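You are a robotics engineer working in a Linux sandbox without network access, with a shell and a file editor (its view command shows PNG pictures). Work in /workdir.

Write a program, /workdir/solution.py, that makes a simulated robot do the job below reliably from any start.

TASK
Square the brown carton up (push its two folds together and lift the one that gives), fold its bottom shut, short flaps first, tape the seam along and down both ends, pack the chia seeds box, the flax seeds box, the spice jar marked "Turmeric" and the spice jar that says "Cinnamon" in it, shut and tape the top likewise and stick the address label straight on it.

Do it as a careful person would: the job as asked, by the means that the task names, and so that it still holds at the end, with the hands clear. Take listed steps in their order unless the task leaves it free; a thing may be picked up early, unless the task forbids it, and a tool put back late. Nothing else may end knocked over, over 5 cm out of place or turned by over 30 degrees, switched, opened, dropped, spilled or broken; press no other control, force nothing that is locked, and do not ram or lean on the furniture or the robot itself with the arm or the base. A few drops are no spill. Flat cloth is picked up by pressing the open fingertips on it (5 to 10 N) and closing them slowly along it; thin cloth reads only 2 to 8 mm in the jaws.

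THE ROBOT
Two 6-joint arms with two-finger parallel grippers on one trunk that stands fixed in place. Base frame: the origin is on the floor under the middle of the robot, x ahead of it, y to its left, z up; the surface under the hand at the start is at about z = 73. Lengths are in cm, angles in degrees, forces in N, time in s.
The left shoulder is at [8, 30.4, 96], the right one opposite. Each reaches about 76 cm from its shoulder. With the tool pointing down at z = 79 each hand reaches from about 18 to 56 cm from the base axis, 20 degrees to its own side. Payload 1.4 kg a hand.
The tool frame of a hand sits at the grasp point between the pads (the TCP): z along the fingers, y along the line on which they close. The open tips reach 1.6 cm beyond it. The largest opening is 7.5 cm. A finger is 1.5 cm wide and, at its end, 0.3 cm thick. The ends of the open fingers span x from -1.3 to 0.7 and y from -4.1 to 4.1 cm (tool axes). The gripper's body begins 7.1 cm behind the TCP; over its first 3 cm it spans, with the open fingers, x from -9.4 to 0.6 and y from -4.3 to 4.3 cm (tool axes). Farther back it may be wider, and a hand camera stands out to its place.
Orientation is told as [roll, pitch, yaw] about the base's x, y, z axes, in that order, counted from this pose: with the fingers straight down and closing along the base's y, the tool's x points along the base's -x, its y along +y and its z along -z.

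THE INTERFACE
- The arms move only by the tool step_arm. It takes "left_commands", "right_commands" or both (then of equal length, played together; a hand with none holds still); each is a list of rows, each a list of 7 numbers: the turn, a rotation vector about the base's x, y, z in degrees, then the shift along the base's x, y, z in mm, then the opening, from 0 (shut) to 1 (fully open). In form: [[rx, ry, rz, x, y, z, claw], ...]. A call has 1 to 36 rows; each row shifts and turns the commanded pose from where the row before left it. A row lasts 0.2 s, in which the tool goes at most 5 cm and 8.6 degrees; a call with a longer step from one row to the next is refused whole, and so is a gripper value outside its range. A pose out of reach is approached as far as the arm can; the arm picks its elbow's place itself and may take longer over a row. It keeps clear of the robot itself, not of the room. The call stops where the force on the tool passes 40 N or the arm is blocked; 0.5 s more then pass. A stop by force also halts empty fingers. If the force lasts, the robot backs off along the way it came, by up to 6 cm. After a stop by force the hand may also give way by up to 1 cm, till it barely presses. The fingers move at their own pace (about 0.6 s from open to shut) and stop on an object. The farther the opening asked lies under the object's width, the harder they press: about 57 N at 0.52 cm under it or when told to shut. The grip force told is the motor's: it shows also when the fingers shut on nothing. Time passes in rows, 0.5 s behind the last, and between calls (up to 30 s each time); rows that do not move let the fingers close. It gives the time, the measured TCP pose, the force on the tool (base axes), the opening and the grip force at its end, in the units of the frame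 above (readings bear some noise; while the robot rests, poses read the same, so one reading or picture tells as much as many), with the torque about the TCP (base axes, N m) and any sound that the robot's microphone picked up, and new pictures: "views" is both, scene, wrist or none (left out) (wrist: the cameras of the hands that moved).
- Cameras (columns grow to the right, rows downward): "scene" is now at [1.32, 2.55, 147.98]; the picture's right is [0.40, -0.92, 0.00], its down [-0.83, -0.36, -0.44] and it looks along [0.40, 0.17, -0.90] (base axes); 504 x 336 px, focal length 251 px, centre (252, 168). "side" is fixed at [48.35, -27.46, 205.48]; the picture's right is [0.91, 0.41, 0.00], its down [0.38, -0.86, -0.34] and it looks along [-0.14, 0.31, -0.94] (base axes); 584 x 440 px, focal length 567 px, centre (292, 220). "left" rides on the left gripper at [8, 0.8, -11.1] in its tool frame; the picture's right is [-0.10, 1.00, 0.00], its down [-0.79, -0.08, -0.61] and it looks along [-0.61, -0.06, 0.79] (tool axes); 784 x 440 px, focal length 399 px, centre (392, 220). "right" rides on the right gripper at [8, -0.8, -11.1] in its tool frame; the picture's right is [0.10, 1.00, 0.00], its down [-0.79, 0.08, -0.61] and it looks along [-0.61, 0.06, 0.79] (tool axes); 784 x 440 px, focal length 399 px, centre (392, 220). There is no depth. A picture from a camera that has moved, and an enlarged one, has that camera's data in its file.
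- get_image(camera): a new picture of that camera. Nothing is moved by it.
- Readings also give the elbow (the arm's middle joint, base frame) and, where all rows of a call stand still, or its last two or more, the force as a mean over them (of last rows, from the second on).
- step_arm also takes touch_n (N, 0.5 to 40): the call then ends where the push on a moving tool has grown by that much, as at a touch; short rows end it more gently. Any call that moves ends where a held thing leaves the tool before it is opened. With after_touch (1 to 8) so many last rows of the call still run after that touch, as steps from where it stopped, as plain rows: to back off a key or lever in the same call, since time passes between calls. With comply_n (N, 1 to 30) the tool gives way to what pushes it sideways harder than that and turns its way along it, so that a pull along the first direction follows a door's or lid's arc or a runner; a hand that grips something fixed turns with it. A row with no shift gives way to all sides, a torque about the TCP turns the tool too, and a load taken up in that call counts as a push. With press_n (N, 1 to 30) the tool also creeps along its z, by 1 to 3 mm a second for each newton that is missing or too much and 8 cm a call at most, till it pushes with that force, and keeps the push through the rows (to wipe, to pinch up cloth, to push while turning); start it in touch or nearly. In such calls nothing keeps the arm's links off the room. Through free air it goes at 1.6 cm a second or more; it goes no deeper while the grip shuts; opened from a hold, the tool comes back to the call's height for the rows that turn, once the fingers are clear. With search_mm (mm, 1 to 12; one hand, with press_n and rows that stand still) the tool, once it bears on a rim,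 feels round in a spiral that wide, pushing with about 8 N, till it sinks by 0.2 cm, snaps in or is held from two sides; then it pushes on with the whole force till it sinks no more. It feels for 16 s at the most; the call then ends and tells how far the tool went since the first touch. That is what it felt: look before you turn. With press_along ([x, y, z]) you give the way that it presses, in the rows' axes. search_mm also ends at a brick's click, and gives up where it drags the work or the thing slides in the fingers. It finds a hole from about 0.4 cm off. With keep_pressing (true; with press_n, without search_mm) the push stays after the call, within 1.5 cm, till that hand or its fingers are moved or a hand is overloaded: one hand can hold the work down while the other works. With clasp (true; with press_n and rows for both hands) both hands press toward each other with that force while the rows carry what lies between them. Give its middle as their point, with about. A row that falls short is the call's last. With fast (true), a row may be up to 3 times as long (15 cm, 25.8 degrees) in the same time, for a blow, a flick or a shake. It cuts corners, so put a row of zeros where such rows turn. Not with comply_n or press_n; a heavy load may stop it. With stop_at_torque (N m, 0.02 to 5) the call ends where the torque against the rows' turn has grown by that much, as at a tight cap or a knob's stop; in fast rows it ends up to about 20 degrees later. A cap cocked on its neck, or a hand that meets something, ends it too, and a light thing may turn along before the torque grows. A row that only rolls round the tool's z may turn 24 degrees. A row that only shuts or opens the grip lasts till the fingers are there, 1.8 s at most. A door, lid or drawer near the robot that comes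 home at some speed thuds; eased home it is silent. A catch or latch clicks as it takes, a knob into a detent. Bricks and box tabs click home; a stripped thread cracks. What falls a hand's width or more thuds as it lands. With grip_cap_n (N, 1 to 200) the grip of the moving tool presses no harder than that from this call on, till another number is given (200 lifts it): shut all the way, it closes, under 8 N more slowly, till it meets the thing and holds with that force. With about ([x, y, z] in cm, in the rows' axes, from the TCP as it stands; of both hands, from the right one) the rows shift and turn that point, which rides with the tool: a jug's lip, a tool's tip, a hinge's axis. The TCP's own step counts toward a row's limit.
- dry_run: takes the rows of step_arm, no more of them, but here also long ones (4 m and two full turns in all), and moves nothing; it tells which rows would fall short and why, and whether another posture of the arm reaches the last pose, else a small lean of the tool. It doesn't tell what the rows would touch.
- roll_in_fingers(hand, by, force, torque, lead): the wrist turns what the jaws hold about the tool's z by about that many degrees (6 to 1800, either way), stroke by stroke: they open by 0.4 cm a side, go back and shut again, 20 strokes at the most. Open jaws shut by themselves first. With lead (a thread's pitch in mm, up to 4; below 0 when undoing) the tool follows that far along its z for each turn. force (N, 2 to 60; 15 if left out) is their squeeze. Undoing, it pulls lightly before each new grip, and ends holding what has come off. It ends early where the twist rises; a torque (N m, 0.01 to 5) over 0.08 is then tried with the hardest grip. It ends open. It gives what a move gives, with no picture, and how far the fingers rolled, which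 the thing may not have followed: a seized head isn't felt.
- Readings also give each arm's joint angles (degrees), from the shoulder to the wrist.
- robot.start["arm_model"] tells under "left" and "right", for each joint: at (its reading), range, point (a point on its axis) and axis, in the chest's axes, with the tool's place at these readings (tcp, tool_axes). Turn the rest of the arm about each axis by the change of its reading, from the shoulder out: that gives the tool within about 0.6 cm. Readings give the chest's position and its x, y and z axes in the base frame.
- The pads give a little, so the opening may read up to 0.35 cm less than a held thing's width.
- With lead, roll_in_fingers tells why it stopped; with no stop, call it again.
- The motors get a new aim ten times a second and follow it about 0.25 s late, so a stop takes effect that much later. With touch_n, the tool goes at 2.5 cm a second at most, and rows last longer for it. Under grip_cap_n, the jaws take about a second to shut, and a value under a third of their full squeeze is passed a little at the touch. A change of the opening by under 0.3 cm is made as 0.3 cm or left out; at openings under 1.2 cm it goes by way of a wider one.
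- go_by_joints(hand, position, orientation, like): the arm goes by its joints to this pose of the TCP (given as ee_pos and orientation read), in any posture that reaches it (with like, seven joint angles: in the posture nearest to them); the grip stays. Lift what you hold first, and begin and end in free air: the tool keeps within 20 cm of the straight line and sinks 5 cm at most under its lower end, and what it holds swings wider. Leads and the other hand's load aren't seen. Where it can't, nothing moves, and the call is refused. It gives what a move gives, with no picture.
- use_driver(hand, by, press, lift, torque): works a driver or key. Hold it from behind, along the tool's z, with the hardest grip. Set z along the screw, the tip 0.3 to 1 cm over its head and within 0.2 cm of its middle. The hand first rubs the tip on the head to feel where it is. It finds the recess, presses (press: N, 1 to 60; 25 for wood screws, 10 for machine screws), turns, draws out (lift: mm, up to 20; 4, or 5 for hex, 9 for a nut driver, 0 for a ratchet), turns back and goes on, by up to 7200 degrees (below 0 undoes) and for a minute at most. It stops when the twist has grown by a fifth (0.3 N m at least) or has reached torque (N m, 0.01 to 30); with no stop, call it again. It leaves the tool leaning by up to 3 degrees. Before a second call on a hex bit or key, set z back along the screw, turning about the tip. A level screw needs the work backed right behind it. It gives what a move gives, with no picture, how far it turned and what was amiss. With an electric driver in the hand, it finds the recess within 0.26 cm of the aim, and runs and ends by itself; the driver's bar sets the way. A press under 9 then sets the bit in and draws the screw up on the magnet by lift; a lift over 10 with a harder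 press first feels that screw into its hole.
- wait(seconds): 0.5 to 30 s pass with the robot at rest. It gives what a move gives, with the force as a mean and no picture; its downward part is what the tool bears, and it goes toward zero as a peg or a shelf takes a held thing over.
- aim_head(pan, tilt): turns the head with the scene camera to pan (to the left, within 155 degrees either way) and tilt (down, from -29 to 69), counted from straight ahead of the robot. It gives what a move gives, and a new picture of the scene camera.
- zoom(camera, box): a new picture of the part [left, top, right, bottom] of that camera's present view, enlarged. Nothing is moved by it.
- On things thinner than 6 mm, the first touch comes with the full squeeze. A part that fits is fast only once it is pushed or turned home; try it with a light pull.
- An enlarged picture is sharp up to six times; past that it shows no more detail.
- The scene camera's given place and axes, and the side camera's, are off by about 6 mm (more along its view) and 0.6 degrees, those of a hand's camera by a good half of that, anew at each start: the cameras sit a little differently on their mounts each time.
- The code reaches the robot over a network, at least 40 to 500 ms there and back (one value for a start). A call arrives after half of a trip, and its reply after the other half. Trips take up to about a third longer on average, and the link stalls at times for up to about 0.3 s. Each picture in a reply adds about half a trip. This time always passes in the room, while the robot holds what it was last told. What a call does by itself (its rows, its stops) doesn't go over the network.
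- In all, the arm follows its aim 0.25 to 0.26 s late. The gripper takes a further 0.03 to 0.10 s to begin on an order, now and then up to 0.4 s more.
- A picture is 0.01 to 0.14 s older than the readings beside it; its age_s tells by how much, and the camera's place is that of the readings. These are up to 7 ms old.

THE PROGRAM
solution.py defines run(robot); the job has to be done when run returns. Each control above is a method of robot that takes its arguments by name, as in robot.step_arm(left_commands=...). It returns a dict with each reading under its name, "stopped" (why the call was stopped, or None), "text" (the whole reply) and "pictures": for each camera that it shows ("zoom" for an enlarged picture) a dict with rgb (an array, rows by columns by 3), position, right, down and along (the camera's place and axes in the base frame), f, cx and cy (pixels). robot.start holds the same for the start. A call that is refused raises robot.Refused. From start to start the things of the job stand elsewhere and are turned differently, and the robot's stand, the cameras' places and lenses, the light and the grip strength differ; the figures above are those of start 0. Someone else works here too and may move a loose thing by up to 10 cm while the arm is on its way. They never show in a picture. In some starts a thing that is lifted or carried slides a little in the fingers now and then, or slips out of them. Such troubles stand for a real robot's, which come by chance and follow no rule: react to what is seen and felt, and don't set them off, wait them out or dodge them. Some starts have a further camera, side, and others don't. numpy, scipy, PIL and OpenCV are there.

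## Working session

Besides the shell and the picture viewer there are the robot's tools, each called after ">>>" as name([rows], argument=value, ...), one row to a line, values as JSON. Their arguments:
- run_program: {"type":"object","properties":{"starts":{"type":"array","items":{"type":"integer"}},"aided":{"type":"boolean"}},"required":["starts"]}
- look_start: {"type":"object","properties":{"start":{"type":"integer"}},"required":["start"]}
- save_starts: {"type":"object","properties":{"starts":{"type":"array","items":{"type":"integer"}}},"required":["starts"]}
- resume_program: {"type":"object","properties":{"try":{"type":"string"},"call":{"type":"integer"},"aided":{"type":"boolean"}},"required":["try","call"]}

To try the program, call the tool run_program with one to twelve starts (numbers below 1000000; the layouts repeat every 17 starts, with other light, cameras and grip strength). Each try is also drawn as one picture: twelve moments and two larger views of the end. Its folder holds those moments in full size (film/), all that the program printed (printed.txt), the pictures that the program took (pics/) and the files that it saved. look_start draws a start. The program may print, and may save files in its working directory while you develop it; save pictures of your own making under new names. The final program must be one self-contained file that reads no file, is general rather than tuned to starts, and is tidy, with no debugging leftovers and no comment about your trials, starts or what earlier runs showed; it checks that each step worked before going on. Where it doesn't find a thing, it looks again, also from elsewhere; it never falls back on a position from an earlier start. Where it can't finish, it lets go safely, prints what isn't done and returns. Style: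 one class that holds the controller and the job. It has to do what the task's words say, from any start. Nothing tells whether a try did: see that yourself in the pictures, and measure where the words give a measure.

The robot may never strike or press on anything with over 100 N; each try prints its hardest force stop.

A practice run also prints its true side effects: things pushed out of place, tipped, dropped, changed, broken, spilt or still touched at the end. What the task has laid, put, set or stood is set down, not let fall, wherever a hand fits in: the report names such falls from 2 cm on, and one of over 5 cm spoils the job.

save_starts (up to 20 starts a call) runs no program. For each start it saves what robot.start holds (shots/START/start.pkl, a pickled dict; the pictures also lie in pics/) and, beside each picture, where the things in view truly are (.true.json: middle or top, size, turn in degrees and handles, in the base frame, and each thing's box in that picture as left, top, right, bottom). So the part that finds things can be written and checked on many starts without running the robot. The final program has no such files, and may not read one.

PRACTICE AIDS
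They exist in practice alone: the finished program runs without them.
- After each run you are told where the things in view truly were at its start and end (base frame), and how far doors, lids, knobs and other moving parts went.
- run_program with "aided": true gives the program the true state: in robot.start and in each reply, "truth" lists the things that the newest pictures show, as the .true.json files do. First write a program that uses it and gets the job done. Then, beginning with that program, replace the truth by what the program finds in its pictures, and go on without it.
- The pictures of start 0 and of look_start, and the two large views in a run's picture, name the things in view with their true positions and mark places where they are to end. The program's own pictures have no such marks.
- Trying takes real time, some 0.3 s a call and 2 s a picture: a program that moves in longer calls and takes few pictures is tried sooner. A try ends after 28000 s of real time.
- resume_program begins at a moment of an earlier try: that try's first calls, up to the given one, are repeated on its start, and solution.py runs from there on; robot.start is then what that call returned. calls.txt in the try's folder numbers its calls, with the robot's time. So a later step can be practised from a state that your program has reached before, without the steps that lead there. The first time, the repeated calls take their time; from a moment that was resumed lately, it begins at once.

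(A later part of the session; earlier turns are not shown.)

View /workdir/start0/pics/000_side.png

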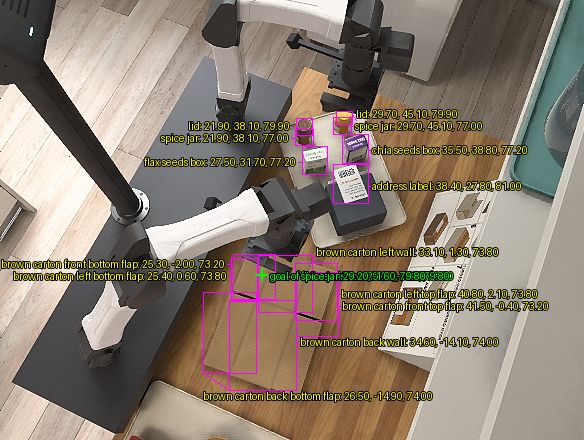

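```bash
cd /workdir && ls shots/3 shots/3/pics; python3 - <<'E'
import json,glob
seen={}
for f in glob.glob('shots/*/pics/*.true.json')+glob.glob('shots/*/*.true.json'):
    d=json.load(open(f))
    L=d if isinstance(d,list) else d.get('things',d)
    for t in L:
        if t['name'] not in seen: seen[t['name']]=t
for k,v in seen.items(): print(json.dumps(v)[:420])
E
ls runs/002_start3/pics | head -0; python3 tools/mont.py view/a.png 2 1.4 runs/002_start3/pics/00[3-7]_zoom.png
```

```text
shots/3:
pics
start.pkl

shots/3/pics:
000_left.json
000_left.png
000_left.true.json
000_right.json
000_right.png
000_right.true.json
000_scene.json
000_scene.png
000_scene.true.json
000_side.json
000_side.png
000_side.true.json
{"name": "brown carton", "centre": [47.2, -14.4, 73.2], "size": [18.0, 9.6, 0.4], "yaw": -86.0, "tilt": 0, "foot_top_z": [73.0, 73.3]}
{"name": "chia seeds box", "centre": [43.1, 16.8, 77.2], "size": [5.6, 3.6, 7.4], "yaw": -76.0, "tilt": 0, "foot_top_z": [73.5, 80.9], "box": [272, 156, 288, 185]}
{"name": "brown carton inside", "top": [43.0, -14.6, 79.8], "size": [16.8, 11.8], "yaw": -86.0}
{"name": "flax seeds box", "centre": [45.0, 6.3, 77.2], "size": [5.6, 3.6, 7.4], "yaw": -85.0, "tilt": 0, "foot_top_z": [73.5, 80.9], "box": [264, 197, 283, 225]}
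{"name": "spice jar", "centre": [34.7, 15.1, 77.0], "size": [4.3, 4.3, 7.0], "yaw": -70.0, "tilt": 0, "foot_top_z": [73.5, 80.5], "box": [238, 163, 256, 179]}
{"name": "address label", "centre": [53.9, 13.5, 81.0], "size": [5.8, 9.0, 0.0], "yaw": -80.0, "tilt": 0, "foot_top_z": [80.9, 81.1], "box": [297, 178, 337, 206]}
{"name": "lid", "centre": [34.7, 15.1, 79.9], "size": [3.9, 3.9, 1.8], "yaw": -70.0, "tilt": 0, "foot_top_z": [79.0, 80.8], "box": [238, 156, 254, 172]}
{"name": "brown carton left bottom flap", "centre": [39.3, -12.3, 73.8], "handles": [[37.0, -14.6, 73.9]], "moves": "turns", "axis": [0.06, -1.0, 0.03], "pivot": [42.7, -12.1, 73.8], "now": 0.0, "shut_open": [90.0, 0.0], "box": [208, 249, 248, 304]}
{"name": "brown carton front bottom flap", "centre": [39.1, -14.9, 73.2], "handles": [[36.5, -12.1, 73.2]], "moves": "turns", "axis": [-0.06, 1.0, 0.0], "pivot": [42.4, -14.7, 73.2], "now": 0.0, "shut_open": [90.0, 0.0], "box": [207, 249, 233, 305]}
{"name": "parcel parts tray", "centre": [47.9, 12.4, 73.4], "size": [24.0, 35.0, 0.9], "yaw": -80.0, "tilt": 0, "foot_top_z": [73.0, 73.9], "box": [219, 147, 364, 250]}
{"name": "brown carton left wall", "centre": [47.1, -11.9, 73.8], "moves": "turns", "axis": [-1.0, -0.06, 0.0], "pivot": [47.5, -18.4, 73.8], "now": 2.0, "shut_open": [90.0, 0.0], "box": [233, 254, 282, 314]}
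{"name": "brown carton back bottom flap", "centre": [39.9, -27.8, 74.0], "handles": [[37.6, -30.9, 74.0]], "moves": "turns", "axis": [0.06, -1.0, 0.0], "pivot": [43.2, -27.6, 74.0], "now": 0.0, "shut_open": [90.0, 0.0], "box": [184, 299, 231, 377]}
{"name": "label feeder", "centre": [57.7, 14.1, 77.2], "size": [12.0, 11.8, 7.5], "yaw": -80.0, "tilt": 0, "foot_top_z": [73.5, 81.0], "box": [306, 169, 359, 227]}
{"name": "brown carton back wall", "centre": [48.0, -27.3, 74.0], "moves": "turns", "axis": [-1.0, -0.06, 0.0], "pivot": [48.6, -36.3, 73.8], "now": 178.0, "shut_open": [90.0, 0.0], "box": [210, 304, 270, 390]}
{"name": "brown carton left top flap", "centre": [43.4, -19.6, 73.8], "handles": [[45.9, -19.6, 73.8]], "moves": "turns", "axis": [0.01, 1.0, -0.03], "pivot": [40.1, -19.6, 73.8], "now": 0.0, "shut_open": [90.0, 0.0], "box": [286, 118, 347, 176]}
{"name": "brown carton front top flap", "centre": [43.8, -22.1, 73.2], "handles": [[46.3, -22.1, 73.2]], "moves": "turns", "axis": [-0.01, -1.0, 0.0], "pivot": [40.5, -22.1, 73.2], "now": 0.0, "shut_open": [90.0, 0.0], "box": [284, 116, 347, 176]}
{"name": "brown carton back top flap", "centre": [43.7, -35.1, 74.0], "handles": [[46.2, -35.1, 74.0]], "moves": "turns", "axis": [0.01, 1.0, 0.0], "pivot": [40.4, -35.1, 74.0], "now": 0.0, "shut_open": [90.0, 0.0], "box": [324, 84, 387, 132]}
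{"name": "brown carton right top flap", "centre": [54.7, -13.9, 73.4], "handles": [[53.5, -11.8, 73.4]], "moves": "turns", "axis": [0.88, 0.48, 0.03], "pivot": [56.3, -16.9, 73.4], "now": -0.0, "shut_open": [90.0, 0.0]}
{"name": "brown carton right bottom flap", "centre": [41.2, -31.5, 73.4], "handles": [[39.1, -29.0, 73.3]], "moves": "turns", "axis": [0.19, 0.98, -0.03], "pivot": [44.4, -32.2, 73.4], "now": -0.0, "shut_open": [90.0, 0.0]}
```

View /workdir/view/a.png

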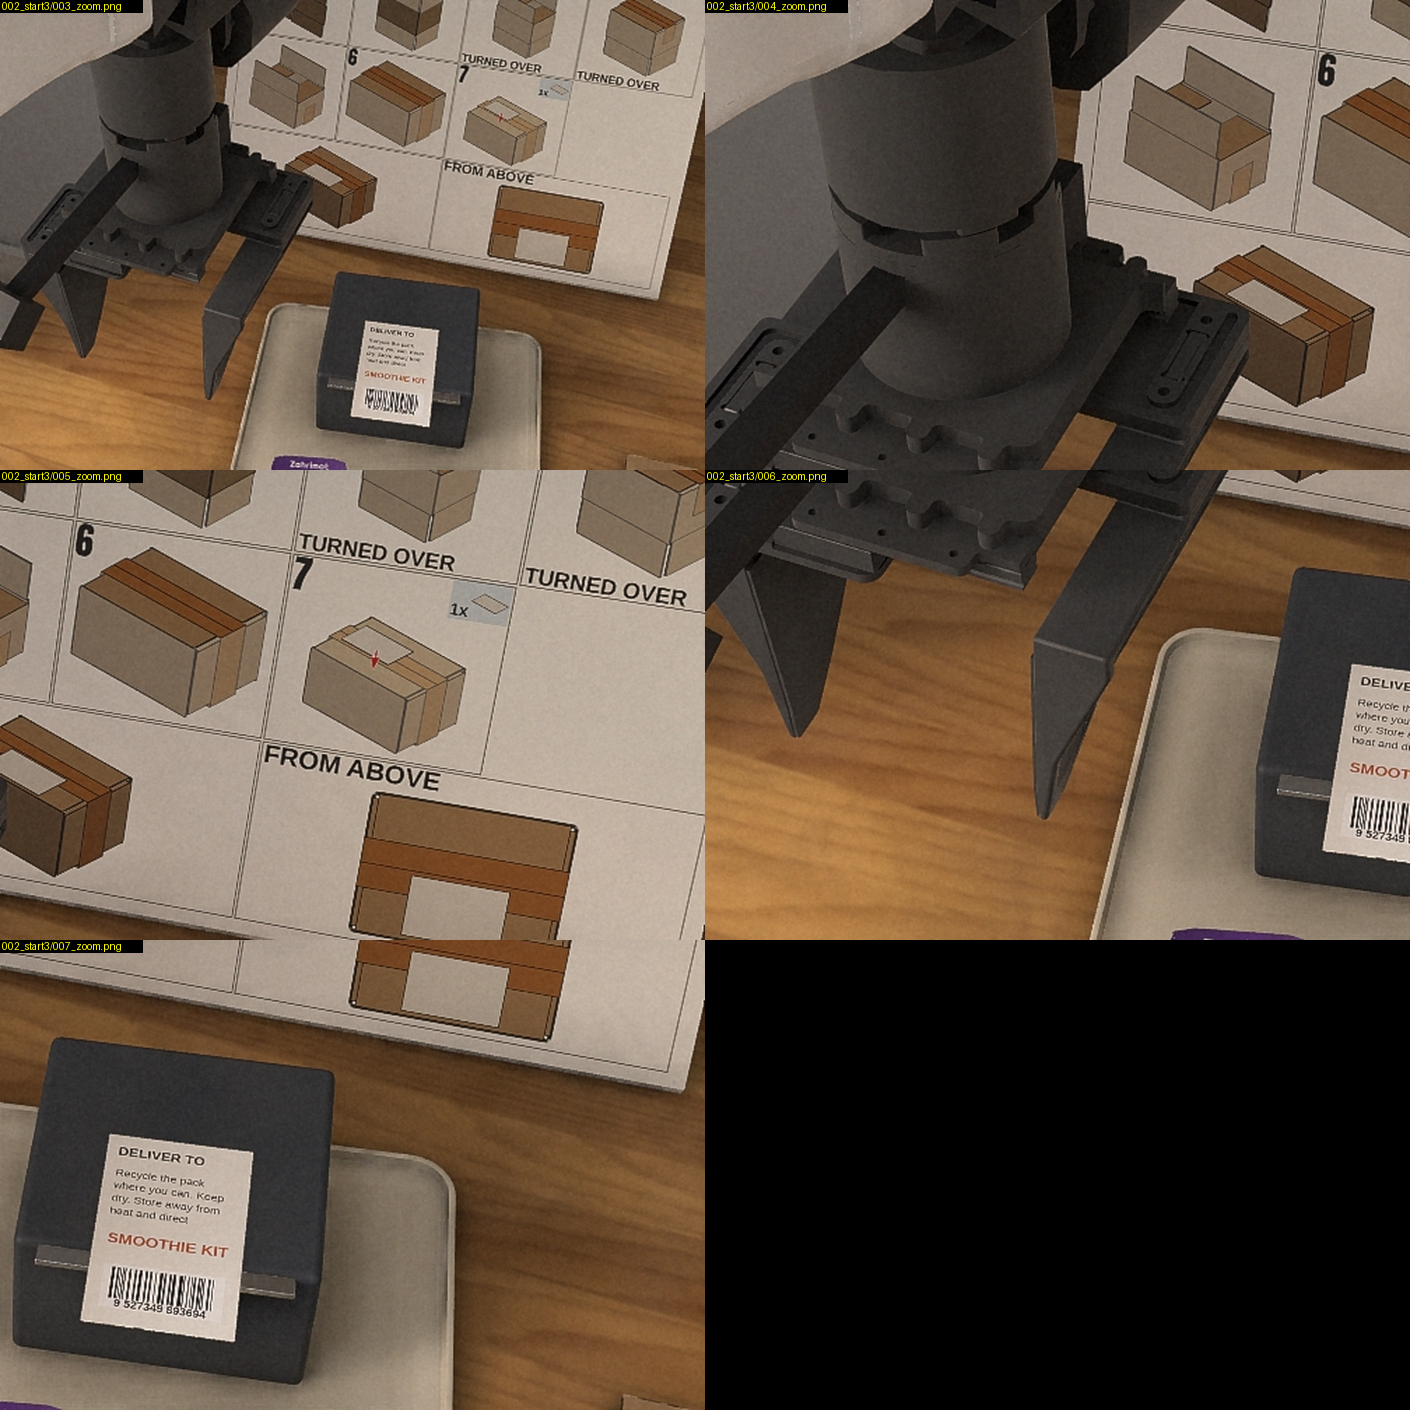

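```bash
cd /workdir && cat > /tmp/t.py <<'E'
exec(open('lib.py').read())
for cx,cy,cz in ((37.6,-13.7,89.2),(42,-8,89.2),(38,-14,83.3)):
  c=np.array([cx,cy,cz]); e=-Y; n=X
  print(c)
  for h in H:
    for side in (1,-1):
      for L in (35,50,65,80):
        out=''
        for cam in (1,-1):
            s=SG[h]; z=-s*S(L)*e-C(L)*Z; R0=frame(z,x=cam*(-s*C(L)*e+S(L)*Z))
            hinge=c+side*6.5*n; p0=hinge+side*.17*n+s*6.5*e+4*Z
            m=[]
            for a in (0,25,50,75):
                Q=rot(side*e,a); m.append(ik(h,hinge+Q@(p0-hinge),Q@R0)[1])
            out+=f'   cam{cam:2d} '+' '.join('%4.0f'%v for v in m)
        print(' ',h[0],'far ' if side>0 else 'near',L,out)
E
python3 /tmp/t.py
```

```text
[ 37.6 -13.7  89.2]
  l far  35    cam 1  -10   -6    2   17   cam-1   29   68   58   28
  l far  50    cam 1  -13   -7    4   16   cam-1   49   65   50   19
  l far  65    cam 1  -23  -11    3   15   cam-1   38   50   43   12
  l far  80    cam 1  -44  -23   -3   15   cam-1   29   36   27    8
  l near 35    cam 1  -22  -20  -11  -40   cam-1   51   25  -16  -45
  l near 50    cam 1  -25  -30  -29  -10   cam-1   57   38   23  -15
  l near 65    cam 1  -35  -50  -57  -23   cam-1   47   32   19    7
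  l near 80    cam 1  -50  -50  -23    5   cam-1   38   31   24   20
  r far  35    cam 1   25   35   30   11   cam-1   23   36   23    3
  r far  50    cam 1   25   35   30   19   cam-1   23   28   25    6
  r far  65    cam 1   20   21   15   11   cam-1   16   14   14   15
  r far  80    cam 1   -0    9    5    1   cam-1  -13  -29  -51  -34
  r near 35    cam 1   32    9  -13  -33   cam-1   31    5  -21  -47
  r near 50    cam 1   31   10   -9  -26   cam-1   28    5  -18  -40
  r near 65    cam 1   26   10   -5  -19   cam-1   10    2  -17  -34
  r near 80    cam 1   10    3   -5  -13   cam-1  -25  -11  -21  -30
[42.  -8.  89.2]
  l far  35    cam 1    0    2    9   19   cam-1   20   62   54   24
  l far  50    cam 1   -2    2   10   18   cam-1   45   57   48   17
  l far  65    cam 1  -11   -3    8   19   cam-1   32   41   46   13
  l far  80    cam 1  -35  -17    1   18   cam-1   21   26   31   10
  l near 35    cam 1   -9   -6   -9  -15   cam-1   47   15  -24  -51
  l near 50    cam 1  -12  -13   -6  -26   cam-1   50   35    1  -31
  l near 65    cam 1  -22  -31  -36  -28   cam-1   38   25   14    4
  l near 80    cam 1  -42  -59  -32    3   cam-1   28   21   14   10
  r far  35    cam 1   24   24   25   14   cam-1   22   44   34   11
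  r far  50    cam 1   28   28   28   18   cam-1   28   40   34   10
  r far  65    cam 1   23   22   21   21   cam-1   23   25   26   12
  r far  80    cam 1    8    7    6    6   cam-1    8    8    8    8
  r near 35    cam 1   22   10  -17  -44   cam-1   37    5  -31  -26
  r near 50    cam 1   28   16   -9  -32   cam-1   39   11  -21  -13
  r near 65    cam 1   23   21   -2  -23   cam-1   23   16  -14  -42
  r near 80    cam 1    8   10    2  -15   cam-1    8    8  -10  -32
[ 38.  -14.   83.3]
  l far  35    cam 1  -10   -6    3    9   cam-1   43   69   56   17
  l far  50    cam 1  -13   -7    4    6   cam-1   49   65   45    8
  l far  65    cam 1  -24  -11    3    7   cam-1   38   50   31    2
  l far  80    cam 1  -44  -23   -3    8   cam-1   29   33   16   -2
  l near 35    cam 1  -22  -20  -11  -41   cam-1   63   36  -12  -48
  l near 50    cam 1  -25  -30  -29  -10   cam-1   57   38   23  -17
  l near 65    cam 1  -35  -50  -57  -23   cam-1   46   32   19    7
  l near 80    cam 1  -50  -50  -23   -4   cam-1   26   31   24   16
  r far  35    cam 1   35   35   27   -7   cam-1   34   35   18  -24
  r far  50    cam 1   35   35   30    5   cam-1   27   27   21  -17
  r far  65    cam 1   25   21   15   11   cam-1   15   13   13    1
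  r far  80    cam 1    5   10    6    1   cam-1  -14  -31  -53  -30
  r near 35    cam 1   38   20   -4  -28   cam-1   38   17  -12  -44
  r near 50    cam 1   40   21   -0  -20   cam-1   27   17   -9  -36
  r near 65    cam 1   28   20    3  -13   cam-1    9   13   -9  -29
  r near 80    cam 1   17   11    2   -7   cam-1  -26   -7  -13  -24
```

```bash
cd /workdir && cat > exp/e21.py <<'E'
def run(robot):
    b=Bot(robot); b.tr=[]
    c=np.array([37.6,-13.7,89.2]); ya=math.radians(-86); e=np.array([math.cos(ya),math.sin(ya),0]); n=np.cross(Z,e)
    b.path({h:[tipw(b.cmd[h][1],tipof(b,h)+SG[h]*9*e+3*Z)] for h in H})
    for h,side,L,cam in (('right',1,66,1),('left',-1,70,-1)):
        s=SG[h]; z=-s*S(L)*e-C(L)*Z; R0=frame(z,x=cam*(-s*C(L)*e+S(L)*Z))
        hinge=c+side*6.5*n+s*6.8*e; p0=hinge+side*.17*n+3.6*Z
        b.grip[h]=.55; b.go(h,b.cmd[h][0]+s*3*e); b.swing(h,p0-8*z,R0); b.go(h,p0,step=1.5,hold=1)
        b.go(h,g=0,hold=5,grip_cap_n=25); walls(b,'pinched'); b.snap(c)
        def at(a,M,D):
            Q=rot(side*e,a); p=hinge+Q@(p0-hinge); F=-D*Z
            return p,Q@R0,np.r_[F,(side*e*M+np.cross(hinge-p,F))/100]
        b.path({h:[at(0,0,6)]+[at(a,35,6) for a in (15,30,45)]},hold=1); walls(b,45)
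        b.path({h:[at(a,35,6) for a in (60,75)]},hold=1); walls(b,75); b.snap(c); b.call('wait',seconds=5); walls(b,75)
        b.path({h:[at(60,15,3),at(45,0,0)]},hold=1); b.go(h,g=.3,hold=2); p,R=b.cmd[h]; b.go(h,p-8*R[:,2]); walls(b,'free'); b.save()
    b.snap(c); b.save()
E
./mk exp/e21.py 032_start3 101
```

```text
(no output)
```

>>> resume_program(try="032_start3", call=101, aided=true)

```text
start 3: the program crashed; ended at 218 s after 1 calls; force stops 0; side effects: none; picture: runs/039_start3/film.png
truly, at the start (base frame, cm): brown carton middle [47.2, -14.4, 73.2], turned -86.0 degrees; chia seeds box middle [43.1, 16.8, 77.2], turned -76.0 degrees; brown carton inside top [43.0, -14.6, 79.8], turned -86.0 degrees; flax seeds box middle [45.0, 6.3, 77.2], turned -85.0 degrees; spice jar middle [34.7, 15.1, 77.0], turned -70.0 degrees; spice jar middle [36.6, 4.7, 77.0], turned -88.0 degrees; address label middle [53.9, 13.5, 81.0], turned -80.0 degrees; lid middle [34.7, 15.1, 79.9], turned -70.0 degrees; lid middle [36.6, 4.7, 79.9], turned -88.0 degrees; brown carton left bottom flap middle [39.3, -12.3, 73.8], turned to 0.0 degrees (shut 90.0, open 0.0); brown carton front bottom flap middle [39.1, -14.9, 73.2], turned to 0.0 degrees (shut 90.0, open 0.0); parcel parts tray middle [47.9, 12.4, 73.4], turned -80.0 degrees; brown carton left wall middle [47.1, -11.9, 73.8], turned to 2.0 degrees (shut 90.0, open 0.0); brown carton back bottom flap middle [39.9, -27.8, 74.0], turned to 0.0 degrees (shut 90.0, open 0.0); label feeder middle [57.7, 14.1, 77.2], turned -80.0 degrees; brown carton back wall middle [48.0, -27.3, 74.0], turned to 178.0 degrees (shut 90.0, open 0.0)
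truly, at the end (base frame, cm): brown carton middle [30.9, -14.1, 84.4], turned -86.0 degrees; chia seeds box middle [43.1, 16.8, 77.2], turned -76.0 degrees; brown carton inside top [37.6, -13.6, 88.6], turned -86.0 degrees; flax seeds box middle [45.0, 6.4, 77.2], turned -83.0 degrees; spice jar middle [34.7, 15.1, 77.0], turned -70.0 degrees; spice jar middle [36.6, 4.7, 77.0], turned -88.0 degrees; address label middle [53.9, 13.5, 81.0], turned -80.0 degrees; brown carton left bottom flap middle [37.1, -8.0, 89.0], turned to 86.4 degrees (shut 90.0, open 0.0); brown carton right bottom flap middle [38.1, -19.7, 89.1], turned to 84.6 degrees (shut 90.0, open 0.0); brown carton left wall middle [37.1, -4.7, 84.4], turned to 88.0 degrees (shut 90.0, open 0.0); brown carton front bottom flap middle [30.9, -14.1, 92.5], turned to -0.6 degrees (shut 90.0, open 0.0); brown carton right wall middle [38.2, -23.0, 84.4], turned to 88.0 degrees (shut 90.0, open 0.0); brown carton back bottom flap middle [44.3, -13.6, 92.5], turned to 0.0 degrees (shut 90.0, open 0.0); lid middle [36.6, 4.7, 79.9], turned -88.0 degrees; brown carton back wall middle [44.3, -13.6, 84.4], turned to 92.0 degrees (shut 90.0, open 0.0); lid middle [34.7, 15.1, 79.9], turned -70.0 degrees
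truly, parts that move: brown carton left bottom flap turns from 90 (shut) to 0 (open) degrees: 0 at the start, 0 to 86.4 on the way, 86.4 at the end; brown carton front bottom flap turns from 90 (shut) to 0 (open) degrees: 0 at the start, -0.6 to 0 on the way, -0.6 at the end; brown carton left wall turns from 90 (shut) to 0 (open) degrees: 2 at the start, 2 to 88 on the way, 88 at the end; brown carton back bottom flap turns from 90 (shut) to 0 (open) degrees: 0 at the start, 0 to 0 on the way, 0 at the end; brown carton back wall turns from 90 (shut) to 0 (open) degrees: 178 at the start, 92 to 178 on the way, 92 at the end; brown carton right bottom flap turns from 90 (shut) to 0 (open) degrees: 84.6 at the start, 84.6 to 84.6 on the way, 84.6 at the end; brown carton right wall turns from 90 (shut) to 0 (open) degrees: 88 at the start, 88 to 88 on the way, 88 at the end; brown carton left top flap turns from 90 (shut) to 0 (open) degrees: 0 at the start, 0 to 0 on the way, 0 at the end
Traceback (most recent call last):
  File "solution.py", line 196, in run
    b.grip[h]=.55; b.go(h,b.cmd[h][0]+s*3*e); b.swing(h,p0-8*z,R0); b.go(h,p0,step=1.5,hold=1)
                   ~~~~^^^^^^^^^^^^^^^^^^^^^
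  File "solution.py", line 136, in go
    return s.path({h:[(p,R,F)]},grip=None if g is None else {h:g},**k)
           ~~~~~~^^^^^^^^^^^^^^^^^^^^^^^^^^^^^^^^^^^^^^^^^^^^^^^^^^^^^
  File "solution.py", line 117, in path
    trace[h]+=[cur[h]]*hold; rd=[s.toread(h,*t) for t in [first[h]]+trace[h]]
                                 ~~~~~~~~^^^^^^
  File "solution.py", line 81, in toread
    if m<0: raise Exception(f'unreachable {h} {p} z={R[:,2]} x={R[:,0]} {q}')
            ^^^^^^^^^^^^^^^^^^^^^^^^^^^^^^^^^^^^^^^^^^^^^^^^^^^^^^^^^^^^^^^^^
Exception: unreachable right [ 38.42 -31.74 102.31] z=[ 0.12  0.57 -0.81] x=[ 0.15 -0.82 -0.56] [ -13.07   11.72   83.87   89.67   56.03 -112.17]
```

```bash
cd /workdir && cat > tools/mock.py <<'E'
"""runs solution.py against a robot that only follows its commands (finds reach errors)"""
import runpy,os,numpy as np,io,contextlib,sys,traceback
os.makedirs('/tmp/mock',exist_ok=True); os.chdir('/tmp/mock')
g=runpy.run_path('/workdir/solution.py'); G=g['run'].__globals__; Ro=g['Ro']
class M:
    def __init__(s):
        s.P={'left':(np.array([28.66,36.22,102.4]),g['DOWN']),'right':(np.array([27.15,2.67,95.66]),g['DOWN'])}; s.w={'left':7.49,'right':7.49}; s.start=s.rep()
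    def rep(s):
        r={'stopped':None,'text':'','truth':[],'pictures':{k:dict(rgb=np.zeros((336,504,3)),position=np.array([0,0,150.]),right=-g['Y'],down=-g['X'],along=-g['Z'],f=251,cx=252,cy=168) for k in ('scene','zoom','left','right')}}
        for h,(p,R) in s.P.items(): r.update({h+'_ee_pos':p,h+'_orientation':g['torpy'](R),h+'_contact_force':[0,0,0],h+'_ft_torque':[0,0,0],h+'_gripper_width':s.w[h],h+'_joint angles':np.zeros(7)})
        return r
    def step_arm(s,**k):
        for h in s.P:
            for r in k.get(h+'_commands',[]):
                if np.linalg.norm(r[:3])>8.6 or np.linalg.norm(r[3:6])>50: print('LONG ROW',h,r,file=sys.stderr)
                p,R=s.P[h]; s.P[h]=(p+np.array(r[3:6])/10,Ro.from_rotvec(r[:3],degrees=True).as_matrix()@R); s.w[h]=7.49*r[6]
        return s.rep()
    def __getattr__(s,n): return lambda **k:s.rep()
m=M(); B=G['Bot']; i0=B.__init__
def init(s,r):
    i0(s,r)
    for h in m.P: m.P[h]=s.toread(h,*s.cmd[h],s.ff[h])
    s.last=m.rep()
B.__init__=init
try:
    with contextlib.redirect_stdout(io.StringIO()): g['run'](m)
    print('mock ok')
except Exception: print(''.join(l for l in traceback.format_exc().splitlines(True)[3:] if '^^' not in l)[-900:])
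E
cat >> mk <<'E'
import subprocess; subprocess.run(['python3','/workdir/tools/mock.py'])
E
python3 - <<'E'
s=open('/workdir/lib.py').read()
s=s.replace("""        q0=ik(h,*s.cmd[h])[0]; q1=ik(h,p,R)[0]; N=math.ceil(abs(q1-q0).max()/5)
        return s.path({h:[chain(h,q0+(q1-q0)*t)[:2] for t in np.arange(1,N)/N]+[(p,R)]},**k)""","""        q0=s.joints(h,*s.cmd[h])[0]; q1=s.joints(h,p,R)[0]; N=math.ceil(abs(q1-q0).max()/4)
        return s.path({h:[s.totrue(h,*chain(h,q0+(q1-q0)*t)[:2]) for t in np.arange(1,N)/N]+[(p,R)]},**k)""")
open('/workdir/lib.py','w').write(s)
E
sed -i 's/b.go(h,b.cmd\[h\]\[0\]+s\*3\*e); //' exp/e21.py; ./mk exp/e21.py 032_start3 101
```

```text
  File "/workdir/solution.py", line 196, in run
    b.grip[h]=.55; b.swing(h,p0-8*z,R0); b.go(h,p0,step=1.5,hold=1)
  File "/workdir/solution.py", line 146, in swing
    return s.path({h:[s.totrue(h,*chain(h,q0+(q1-q0)*t)[:2]) for t in np.arange(1,N)/N]+[(p,R)]},**k)
  File "/workdir/solution.py", line 117, in path
    trace[h]+=[cur[h]]*hold; rd=[s.toread(h,*t) for t in [first[h]]+trace[h]]
  File "/workdir/solution.py", line 81, in toread
    if m<0: raise Exception(f'unreachable {h} {p} z={R[:,2]} x={R[:,0]} {q}')
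Exception: unreachable right [ 37.83 -28.89 101.17] z=[ 0.07  0.61 -0.79] x=[-0.18 -0.77 -0.62] [ -9.11  14.35  83.55  88.26  53.79 -90.35]
```

```bash
cd /workdir && python3 - <<'E'
s=open('/workdir/lib.py').read()
s=s.replace("if m>=0 and F is not None","if m>=-4 and F is not None").replace("if m<0: raise","if m<-4: raise").replace("        return chain(h,q)[:2]\n    def pose","        return chain(h,np.clip(q,LO+.3,HI-.3))[:2]\n    def pose")
open('/workdir/lib.py','w').write(s)
E
./mk exp/e21.py 032_start3 101
```

```text
  File "/workdir/solution.py", line 196, in run
    b.grip[h]=.55; b.swing(h,p0-8*z,R0); b.go(h,p0,step=1.5,hold=1)
  File "/workdir/solution.py", line 146, in swing
    return s.path({h:[s.totrue(h,*chain(h,q0+(q1-q0)*t)[:2]) for t in np.arange(1,N)/N]+[(p,R)]},**k)
  File "/workdir/solution.py", line 117, in path
    trace[h]+=[cur[h]]*hold; rd=[s.toread(h,*t) for t in [first[h]]+trace[h]]
  File "/workdir/solution.py", line 81, in toread
    if m<-4: raise Exception(f'unreachable {h} {p} z={R[:,2]} x={R[:,0]} {q}')
Exception: unreachable right [ 37.21 -28.32  99.69] z=[ 0.    0.68 -0.73] x=[-0.7  -0.52 -0.49] [-10.98  23.28  78.58  92.2   49.79 -63.03]
```

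```bash
cd /workdir && cat > /tmp/t.py <<'E'
exec(open('lib.py').read())
b=Bot.__new__(Bot); b.cal=CAL
c=np.array([37.6,-13.7,89.2]); ya=math.radians(-86); e=np.array([math.cos(ya),math.sin(ya),0]); n=np.cross(Z,e)
for h,side in (('right',1),('left',-1)):
  for L in (50,58,66,72):
    for cam in (1,-1):
        s=SG[h]; z=-s*S(L)*e-C(L)*Z; R0=frame(z,x=cam*(-s*C(L)*e+S(L)*Z))
        hinge=c+side*6.5*n+s*6.8*e; p0=hinge+side*.17*n+3.6*Z
        print(h,L,cam,*['%4.0f'%b.joints(h,p,R0)[1] for p in (p0-6*z,p0+5*Z,p0-4*z+1.5*Z)],'|',*['%4.0f'%b.joints(h,hinge+rot(side*e,a)@(p0-hinge),rot(side*e,a)@R0)[1] for a in (0,25,50,75)],b.joints(h,p0,R0)[0])
E
python3 /tmp/t.py
```

```text
right 50 1   -2    5    1 |   15   36   30   25 [-6.95 41.49 82.25 73.28 43.2  70.62]
right 50 -1   -5    2   -2 |   13   20   20   14 [  0.88  33.14  79.82  75.05  42.02 -97.5 ]
right 58 1   -6    2   -3 |   12   29   22   17 [-8.12 45.56 81.01 76.39 36.01 65.22]
right 58 -1  -10   -1   -7 |   10   12   13   18 [  -1.72   35.82   79.22   78.47   34.41 -103.48]
right 66 1  -13   -2  -10 |    6   22   15   10 [-8.86 50.55 78.59 81.93 29.12 57.88]
right 66 -1  -19   -7  -15 |    3    1   -0   10 [  -3.99   39.81   77.31   84.85   27.23 -111.97]
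right 72 1  -21   -9  -17 |   -1   17   11    5 [-9.11 55.2  75.6  88.75 24.27 50.08]
right 72 -1  -27  -15  -23 |   -5  -13  -20  -14 [  -5.44   44.06   74.54   92.97   22.32 -121.34]
left 50 1  -29  -34  -31 |  -34  -42  -45  -38 [ 44.28  11.73 131.85  -7.14  60.5  152.44]
left 50 -1   58   63   60 |   60   42   25    9 [ 50.29  11.65 114.58   8.13  64.57 -22.52]
left 58 1  -32  -38  -34 |  -38  -51  -64  -34 [ 43.22  14.75 137.19 -23.66  55.95 156.16]
left 58 -1   48   58   51 |   52   40   23    9 [ 48.48   9.64 122.79  -5.89  60.   -19.83]
left 66 1  -37  -43  -40 |  -43  -61  -41   -4 [ 42.52  20.28 141.05 -42.24  52.13 161.24]
left 66 -1   39   51   43 |   45   38   24   14 [ 46.77   9.45 130.18 -21.61  55.77 -16.02]
left 72 1  -43  -48  -45 |  -48  -55  -29    6 [ 42.27  26.13 142.65 -57.29  49.95 165.91]
left 72 -1   33   45   37 |   40   37   26   19 [ 45.59  10.83 135.01 -34.78  52.99 -12.35]
```

```bash
cd /workdir && sed -i "s/('right',1,66,1),('left',-1,70,-1)/('right',1,59,1),('left',-1,66,-1)/; s/b.swing(h,p0-8\*z,R0); b.go(h,p0,step=1.5,hold=1)/b.swing(h,p0+5.5*Z,R0); b.go(h,p0,step=1.5,hold=1)/" exp/e21.py && ./mk exp/e21.py 032_start3 101
```

```text
mock ok
```

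>>> resume_program(try="032_start3", call=101, aided=true)

```text
start 3: the program ran to its end; ended at 284 s after 36 calls; force stops 0; side effects: none; picture: runs/040_start3/film.png
truly, at the start (base frame, cm): brown carton middle [47.2, -14.4, 73.2], turned -86.0 degrees; chia seeds box middle [43.1, 16.8, 77.2], turned -76.0 degrees; brown carton inside top [43.0, -14.6, 79.8], turned -86.0 degrees; flax seeds box middle [45.0, 6.3, 77.2], turned -85.0 degrees; spice jar middle [34.7, 15.1, 77.0], turned -70.0 degrees; spice jar middle [36.6, 4.7, 77.0], turned -88.0 degrees; address label middle [53.9, 13.5, 81.0], turned -80.0 degrees; lid middle [34.7, 15.1, 79.9], turned -70.0 degrees; lid middle [36.6, 4.7, 79.9], turned -88.0 degrees; brown carton left bottom flap middle [39.3, -12.3, 73.8], turned to 0.0 degrees (shut 90.0, open 0.0); brown carton front bottom flap middle [39.1, -14.9, 73.2], turned to 0.0 degrees (shut 90.0, open 0.0); parcel parts tray middle [47.9, 12.4, 73.4], turned -80.0 degrees; brown carton left wall middle [47.1, -11.9, 73.8], turned to 2.0 degrees (shut 90.0, open 0.0); brown carton back bottom flap middle [39.9, -27.8, 74.0], turned to 0.0 degrees (shut 90.0, open 0.0); label feeder middle [57.7, 14.1, 77.2], turned -80.0 degrees; brown carton back wall middle [48.0, -27.3, 74.0], turned to 178.0 degrees (shut 90.0, open 0.0)
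truly, at the end (base frame, cm): brown carton middle [31.0, -14.5, 84.4], turned -88.0 degrees; chia seeds box middle [43.1, 16.8, 77.2], turned -76.0 degrees; brown carton inside top [37.7, -14.2, 88.6], turned -88.0 degrees; flax seeds box middle [45.0, 6.4, 77.2], turned -83.0 degrees; spice jar middle [34.7, 15.1, 77.0], turned -70.0 degrees; spice jar middle [36.6, 4.7, 77.0], turned -88.0 degrees; address label middle [53.9, 13.5, 81.0], turned -80.0 degrees; brown carton right bottom flap middle [38.0, -20.3, 89.0], turned to 87.7 degrees (shut 90.0, open 0.0); brown carton left bottom flap middle [37.4, -8.6, 88.9], turned to 87.8 degrees (shut 90.0, open 0.0); brown carton right wall middle [38.0, -23.6, 84.4], turned to 87.8 degrees (shut 90.0, open 0.0); brown carton left wall middle [37.4, -5.3, 84.4], turned to 87.8 degrees (shut 90.0, open 0.0); brown carton back bottom flap middle [42.3, -14.5, 91.8], turned to 38.8 degrees (shut 90.0, open 0.0); lid middle [36.6, 4.7, 79.9], turned -88.0 degrees; brown carton front bottom flap middle [33.2, -14.4, 91.7], turned to 41.5 degrees (shut 90.0, open 0.0); brown carton back wall middle [44.4, -14.5, 84.4], turned to 92.2 degrees (shut 90.0, open 0.0); brown carton left top flap middle [37.4, -5.3, 76.7], turned to 0.0 degrees (shut 90.0, open 0.0)
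truly, parts that move: brown carton left bottom flap turns from 90 (shut) to 0 (open) degrees: 0 at the start, 0 to 89 on the way, 87.8 at the end; brown carton front bottom flap turns from 90 (shut) to 0 (open) degrees: 0 at the start, -0.7 to 73 on the way, 41.5 at the end; brown carton left wall turns from 90 (shut) to 0 (open) degrees: 2 at the start, 2 to 89.6 on the way, 87.8 at the end; brown carton back bottom flap turns from 90 (shut) to 0 (open) degrees: 0 at the start, 0 to 69.3 on the way, 38.8 at the end; brown carton back wall turns from 90 (shut) to 0 (open) degrees: 178 at the start, 90.4 to 178 on the way, 92.2 at the end; brown carton right bottom flap turns from 90 (shut) to 0 (open) degrees: 84.6 at the start, 84.6 to 93.6 on the way, 87.7 at the end; brown carton right wall turns from 90 (shut) to 0 (open) degrees: 88 at the start, 87.5 to 89.6 on the way, 87.8 at the end; brown carton left top flap turns from 90 (shut) to 0 (open) degrees: 0 at the start, 0 to 0 on the way, 0 at the end
[107] pinched [ 36.7  0.2 100.5] [ 44.6 -18.6 92.1] [ 1. -1.1 0.7] [ 0.2 -0.1 -0.6]  C=[30.7, -14.0, 84.4] yaw -86.0 tilt 90 leftB=86 rightB=85 rightW=88
[111] 45 [ 36.7  0.2 100.5] [ 42.7 -18.7 91.1] [ 0.4 -0.5 -0.9] [ 0.8 -1.3 4.2]  C=[30.8, -14.3, 84.4] yaw -86.0 tilt 90 backB=44 backT=2 leftB=86 rightB=87 rightW=89
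[113] 75 [ 36.7  0.2 100.5] [ 42. -18.9 90.1] [ 0.9 -1. -0.3] [ 0.4 -1.7 8.9]  C=[30.7, -14.5, 84.5] yaw -86.0 tilt 90 backB=69 backT=2 leftB=88 rightB=94 rightW=90
[116] 75 [ 36.7  0.3 100.5] [ 42. -18.9 90.1] [ 0. -1.5 0.4] [ 0.7 -0.6 8.5]  C=[30.7, -14.5, 84.5] yaw -86.0 tilt 90 backB=69 backT=2 leftB=88 rightB=94 rightW=90
[120] free [ 36.7  0.3 100.5] [ 40.1 -25.5 94.2] [ 0.8 -1.7 0.2] [-2.2 2.8 1.3]  C=[30.7, -14.5, 84.4] yaw -86.0 tilt 90 backB=39 leftB=86 rightB=87 rightW=89
[124] pinched [30.7 -8.6 92.2] [ 40.1 -25.7 94.2] [-0.1 1.2 0.6] [-0.5 0.1 0.7]  C=[31.0, -14.4, 84.4] yaw -86.0 tilt 90 backB=39 leftB=86 rightB=86 rightW=89
[127] 45 [32.7 -8.4 91.1] [ 40.1 -25.7 94.2] [-0.7 0.2 4.2] [-0.2 1.2 0.6]  C=[31.0, -14.5, 84.4] yaw -86.0 tilt 90 backB=39 frontB=43 leftB=86 rightB=86 rightW=89
[129] 75 [33.6 -8.6 89.7] [ 40.1 -25.7 94.2] [ 0.8 -0.8 4.8] [-1.1 0.9 -0.3]  C=[31.0, -14.7, 84.4] yaw -88.0 tilt 90 backB=39 frontB=73 leftB=89 rightB=88 rightW=88
[132] 75 [33.6 -8.5 89.7] [ 40.1 -25.7 94.2] [ 0.2 -0.7 5. ] [-0.6 1.4 0.5]  C=[31.0, -14.7, 84.4] yaw -88.0 tilt 90 backB=39 frontB=73 leftB=89 rightB=88 rightW=88
[136] free [34.6 -1.1 93.2] [ 40.1 -25.7 94.2] [-2.2 -1.2 0.1] [ 0.2 -1.1 -0.1]  C=[31.0, -14.5, 84.4] yaw -88.0 tilt 90 backB=39 frontB=42 leftB=88 rightB=88 rightW=88
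```

```bash
cd /workdir && ./last zoom 3 .9
```

```text
runs/040_start3
```

View /workdir/view/a.png

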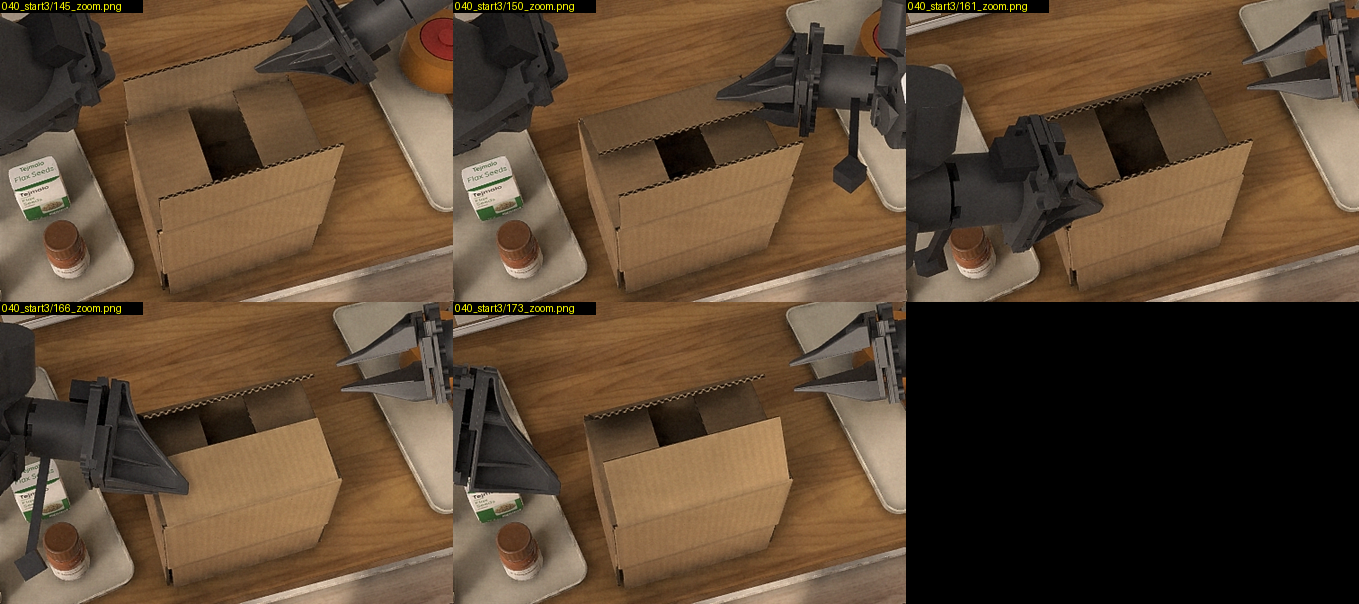

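```bash
cd /workdir
cat exp/e11.py; ls runs/021*/pics runs/020*/pics | tr '\n' ' '; python3 tools/mont.py view/a.png 2 .95 runs/002_start3/pics/00[89]_right.png $(ls runs/021*/pics/*zoom.png | head -2)
```

```text
def run(robot):
    b=Bot(robot); b.tr=[]
    c=np.array([47.2,-14.4,73]); ya=math.radians(-86.3); e=np.array([math.cos(ya),math.sin(ya),0]); n=np.cross(Z,e)
    gR=np.array(b.mem['gR']); gp=np.array(b.mem['gp']); roller=np.array([14.3,-5.2,0])
    def hand(P,g=0,F=(0,0,0)):
        Gw=rot(np.cross(-Z,-e),g)@np.c_[-Z,e,np.cross(-Z,e)]
        R=Gw@gR.T; p=P-Gw@roller-R@gp; F=np.array(F,float); return p,R,np.r_[F,np.cross(P-p,F)/100]
    def rol(): p,R=b.pose('right'); return p+R@(gp+gR@roller)
    def look(tag):
        print(tag,'roller',rol(),'F',b.force('right'),b.last['right_ft_torque'],'w',b.last['right_gripper_width'],[l for l in b.last['text'].split('\n') if 'sound' in l or 'hear' in l])
        b.snap(rol()+3*Z,half=55)
    fix=rot(e,5)
    p,R=b.pose('right'); gR=R.T@fix@R@gR; gp=R.T@fix@R@gp; b.mem['gR']=gR; b.mem['gp']=gp
    b.path({'right':[hand(c+10*e+5*Z+2*n),hand(c+16*e+5*Z+2*n)]},step=1.5)
    b.go('left',F=0*Z); b.by('left',8*Z); b.swing('left',np.array([30,25,100.]),DOWN)
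    for g in (20,35,44,-30,-60):
        b.path({'right':[hand(c+16*e+4*Z+2*n,g),hand(c+16*e+2.3*Z+2*n,g),hand(c+16*e+2.3*Z+2*n,g,-10*Z)]},hold=3,step=1)
        b.path({'right':[hand(c+10*e+2.3*Z+2*n,g,-10*Z)]},hold=2,step=1); print('g',g,rol(),b.force('right'))
        b.path({'right':[hand(c+13*e+2.3*Z+2*n,g,-10*Z),hand(c+13*e+2.3*Z+2*n,g),hand(c+13*e+6*Z+2*n,g),hand(c+13*e+6*Z+2*n,15)]},hold=2,step=1); look(f'g {g}')
    b.save()
runs/020_start3/pics: 050_scene.json 050_scene.png 051_zoom.json 051_zoom.png 053_zoom.json 053_zoom.png 055_zoom.json 055_zoom.png 058_zoom.json 058_zoom.png 060_zoom.json 060_zoom.png 062_zoom.json 062_zoom.png 065_zoom.json 065_zoom.png 067_zoom.json 067_zoom.png 068_left.json 068_left.png 069_side.json 069_side.png  runs/021_start3/pics: 072_side.json 072_side.png 074_scene.json 074_scene.png 075_zoom.json 075_zoom.png 077_zoom.json 077_zoom.png 080_zoom.json 080_zoom.png 082_zoom.json 082_zoom.png 085_zoom.json 085_zoom.png 087_zoom.json 087_zoom.png 090_zoom.json 090_zoom.png 091_left.json 091_left.png 
```

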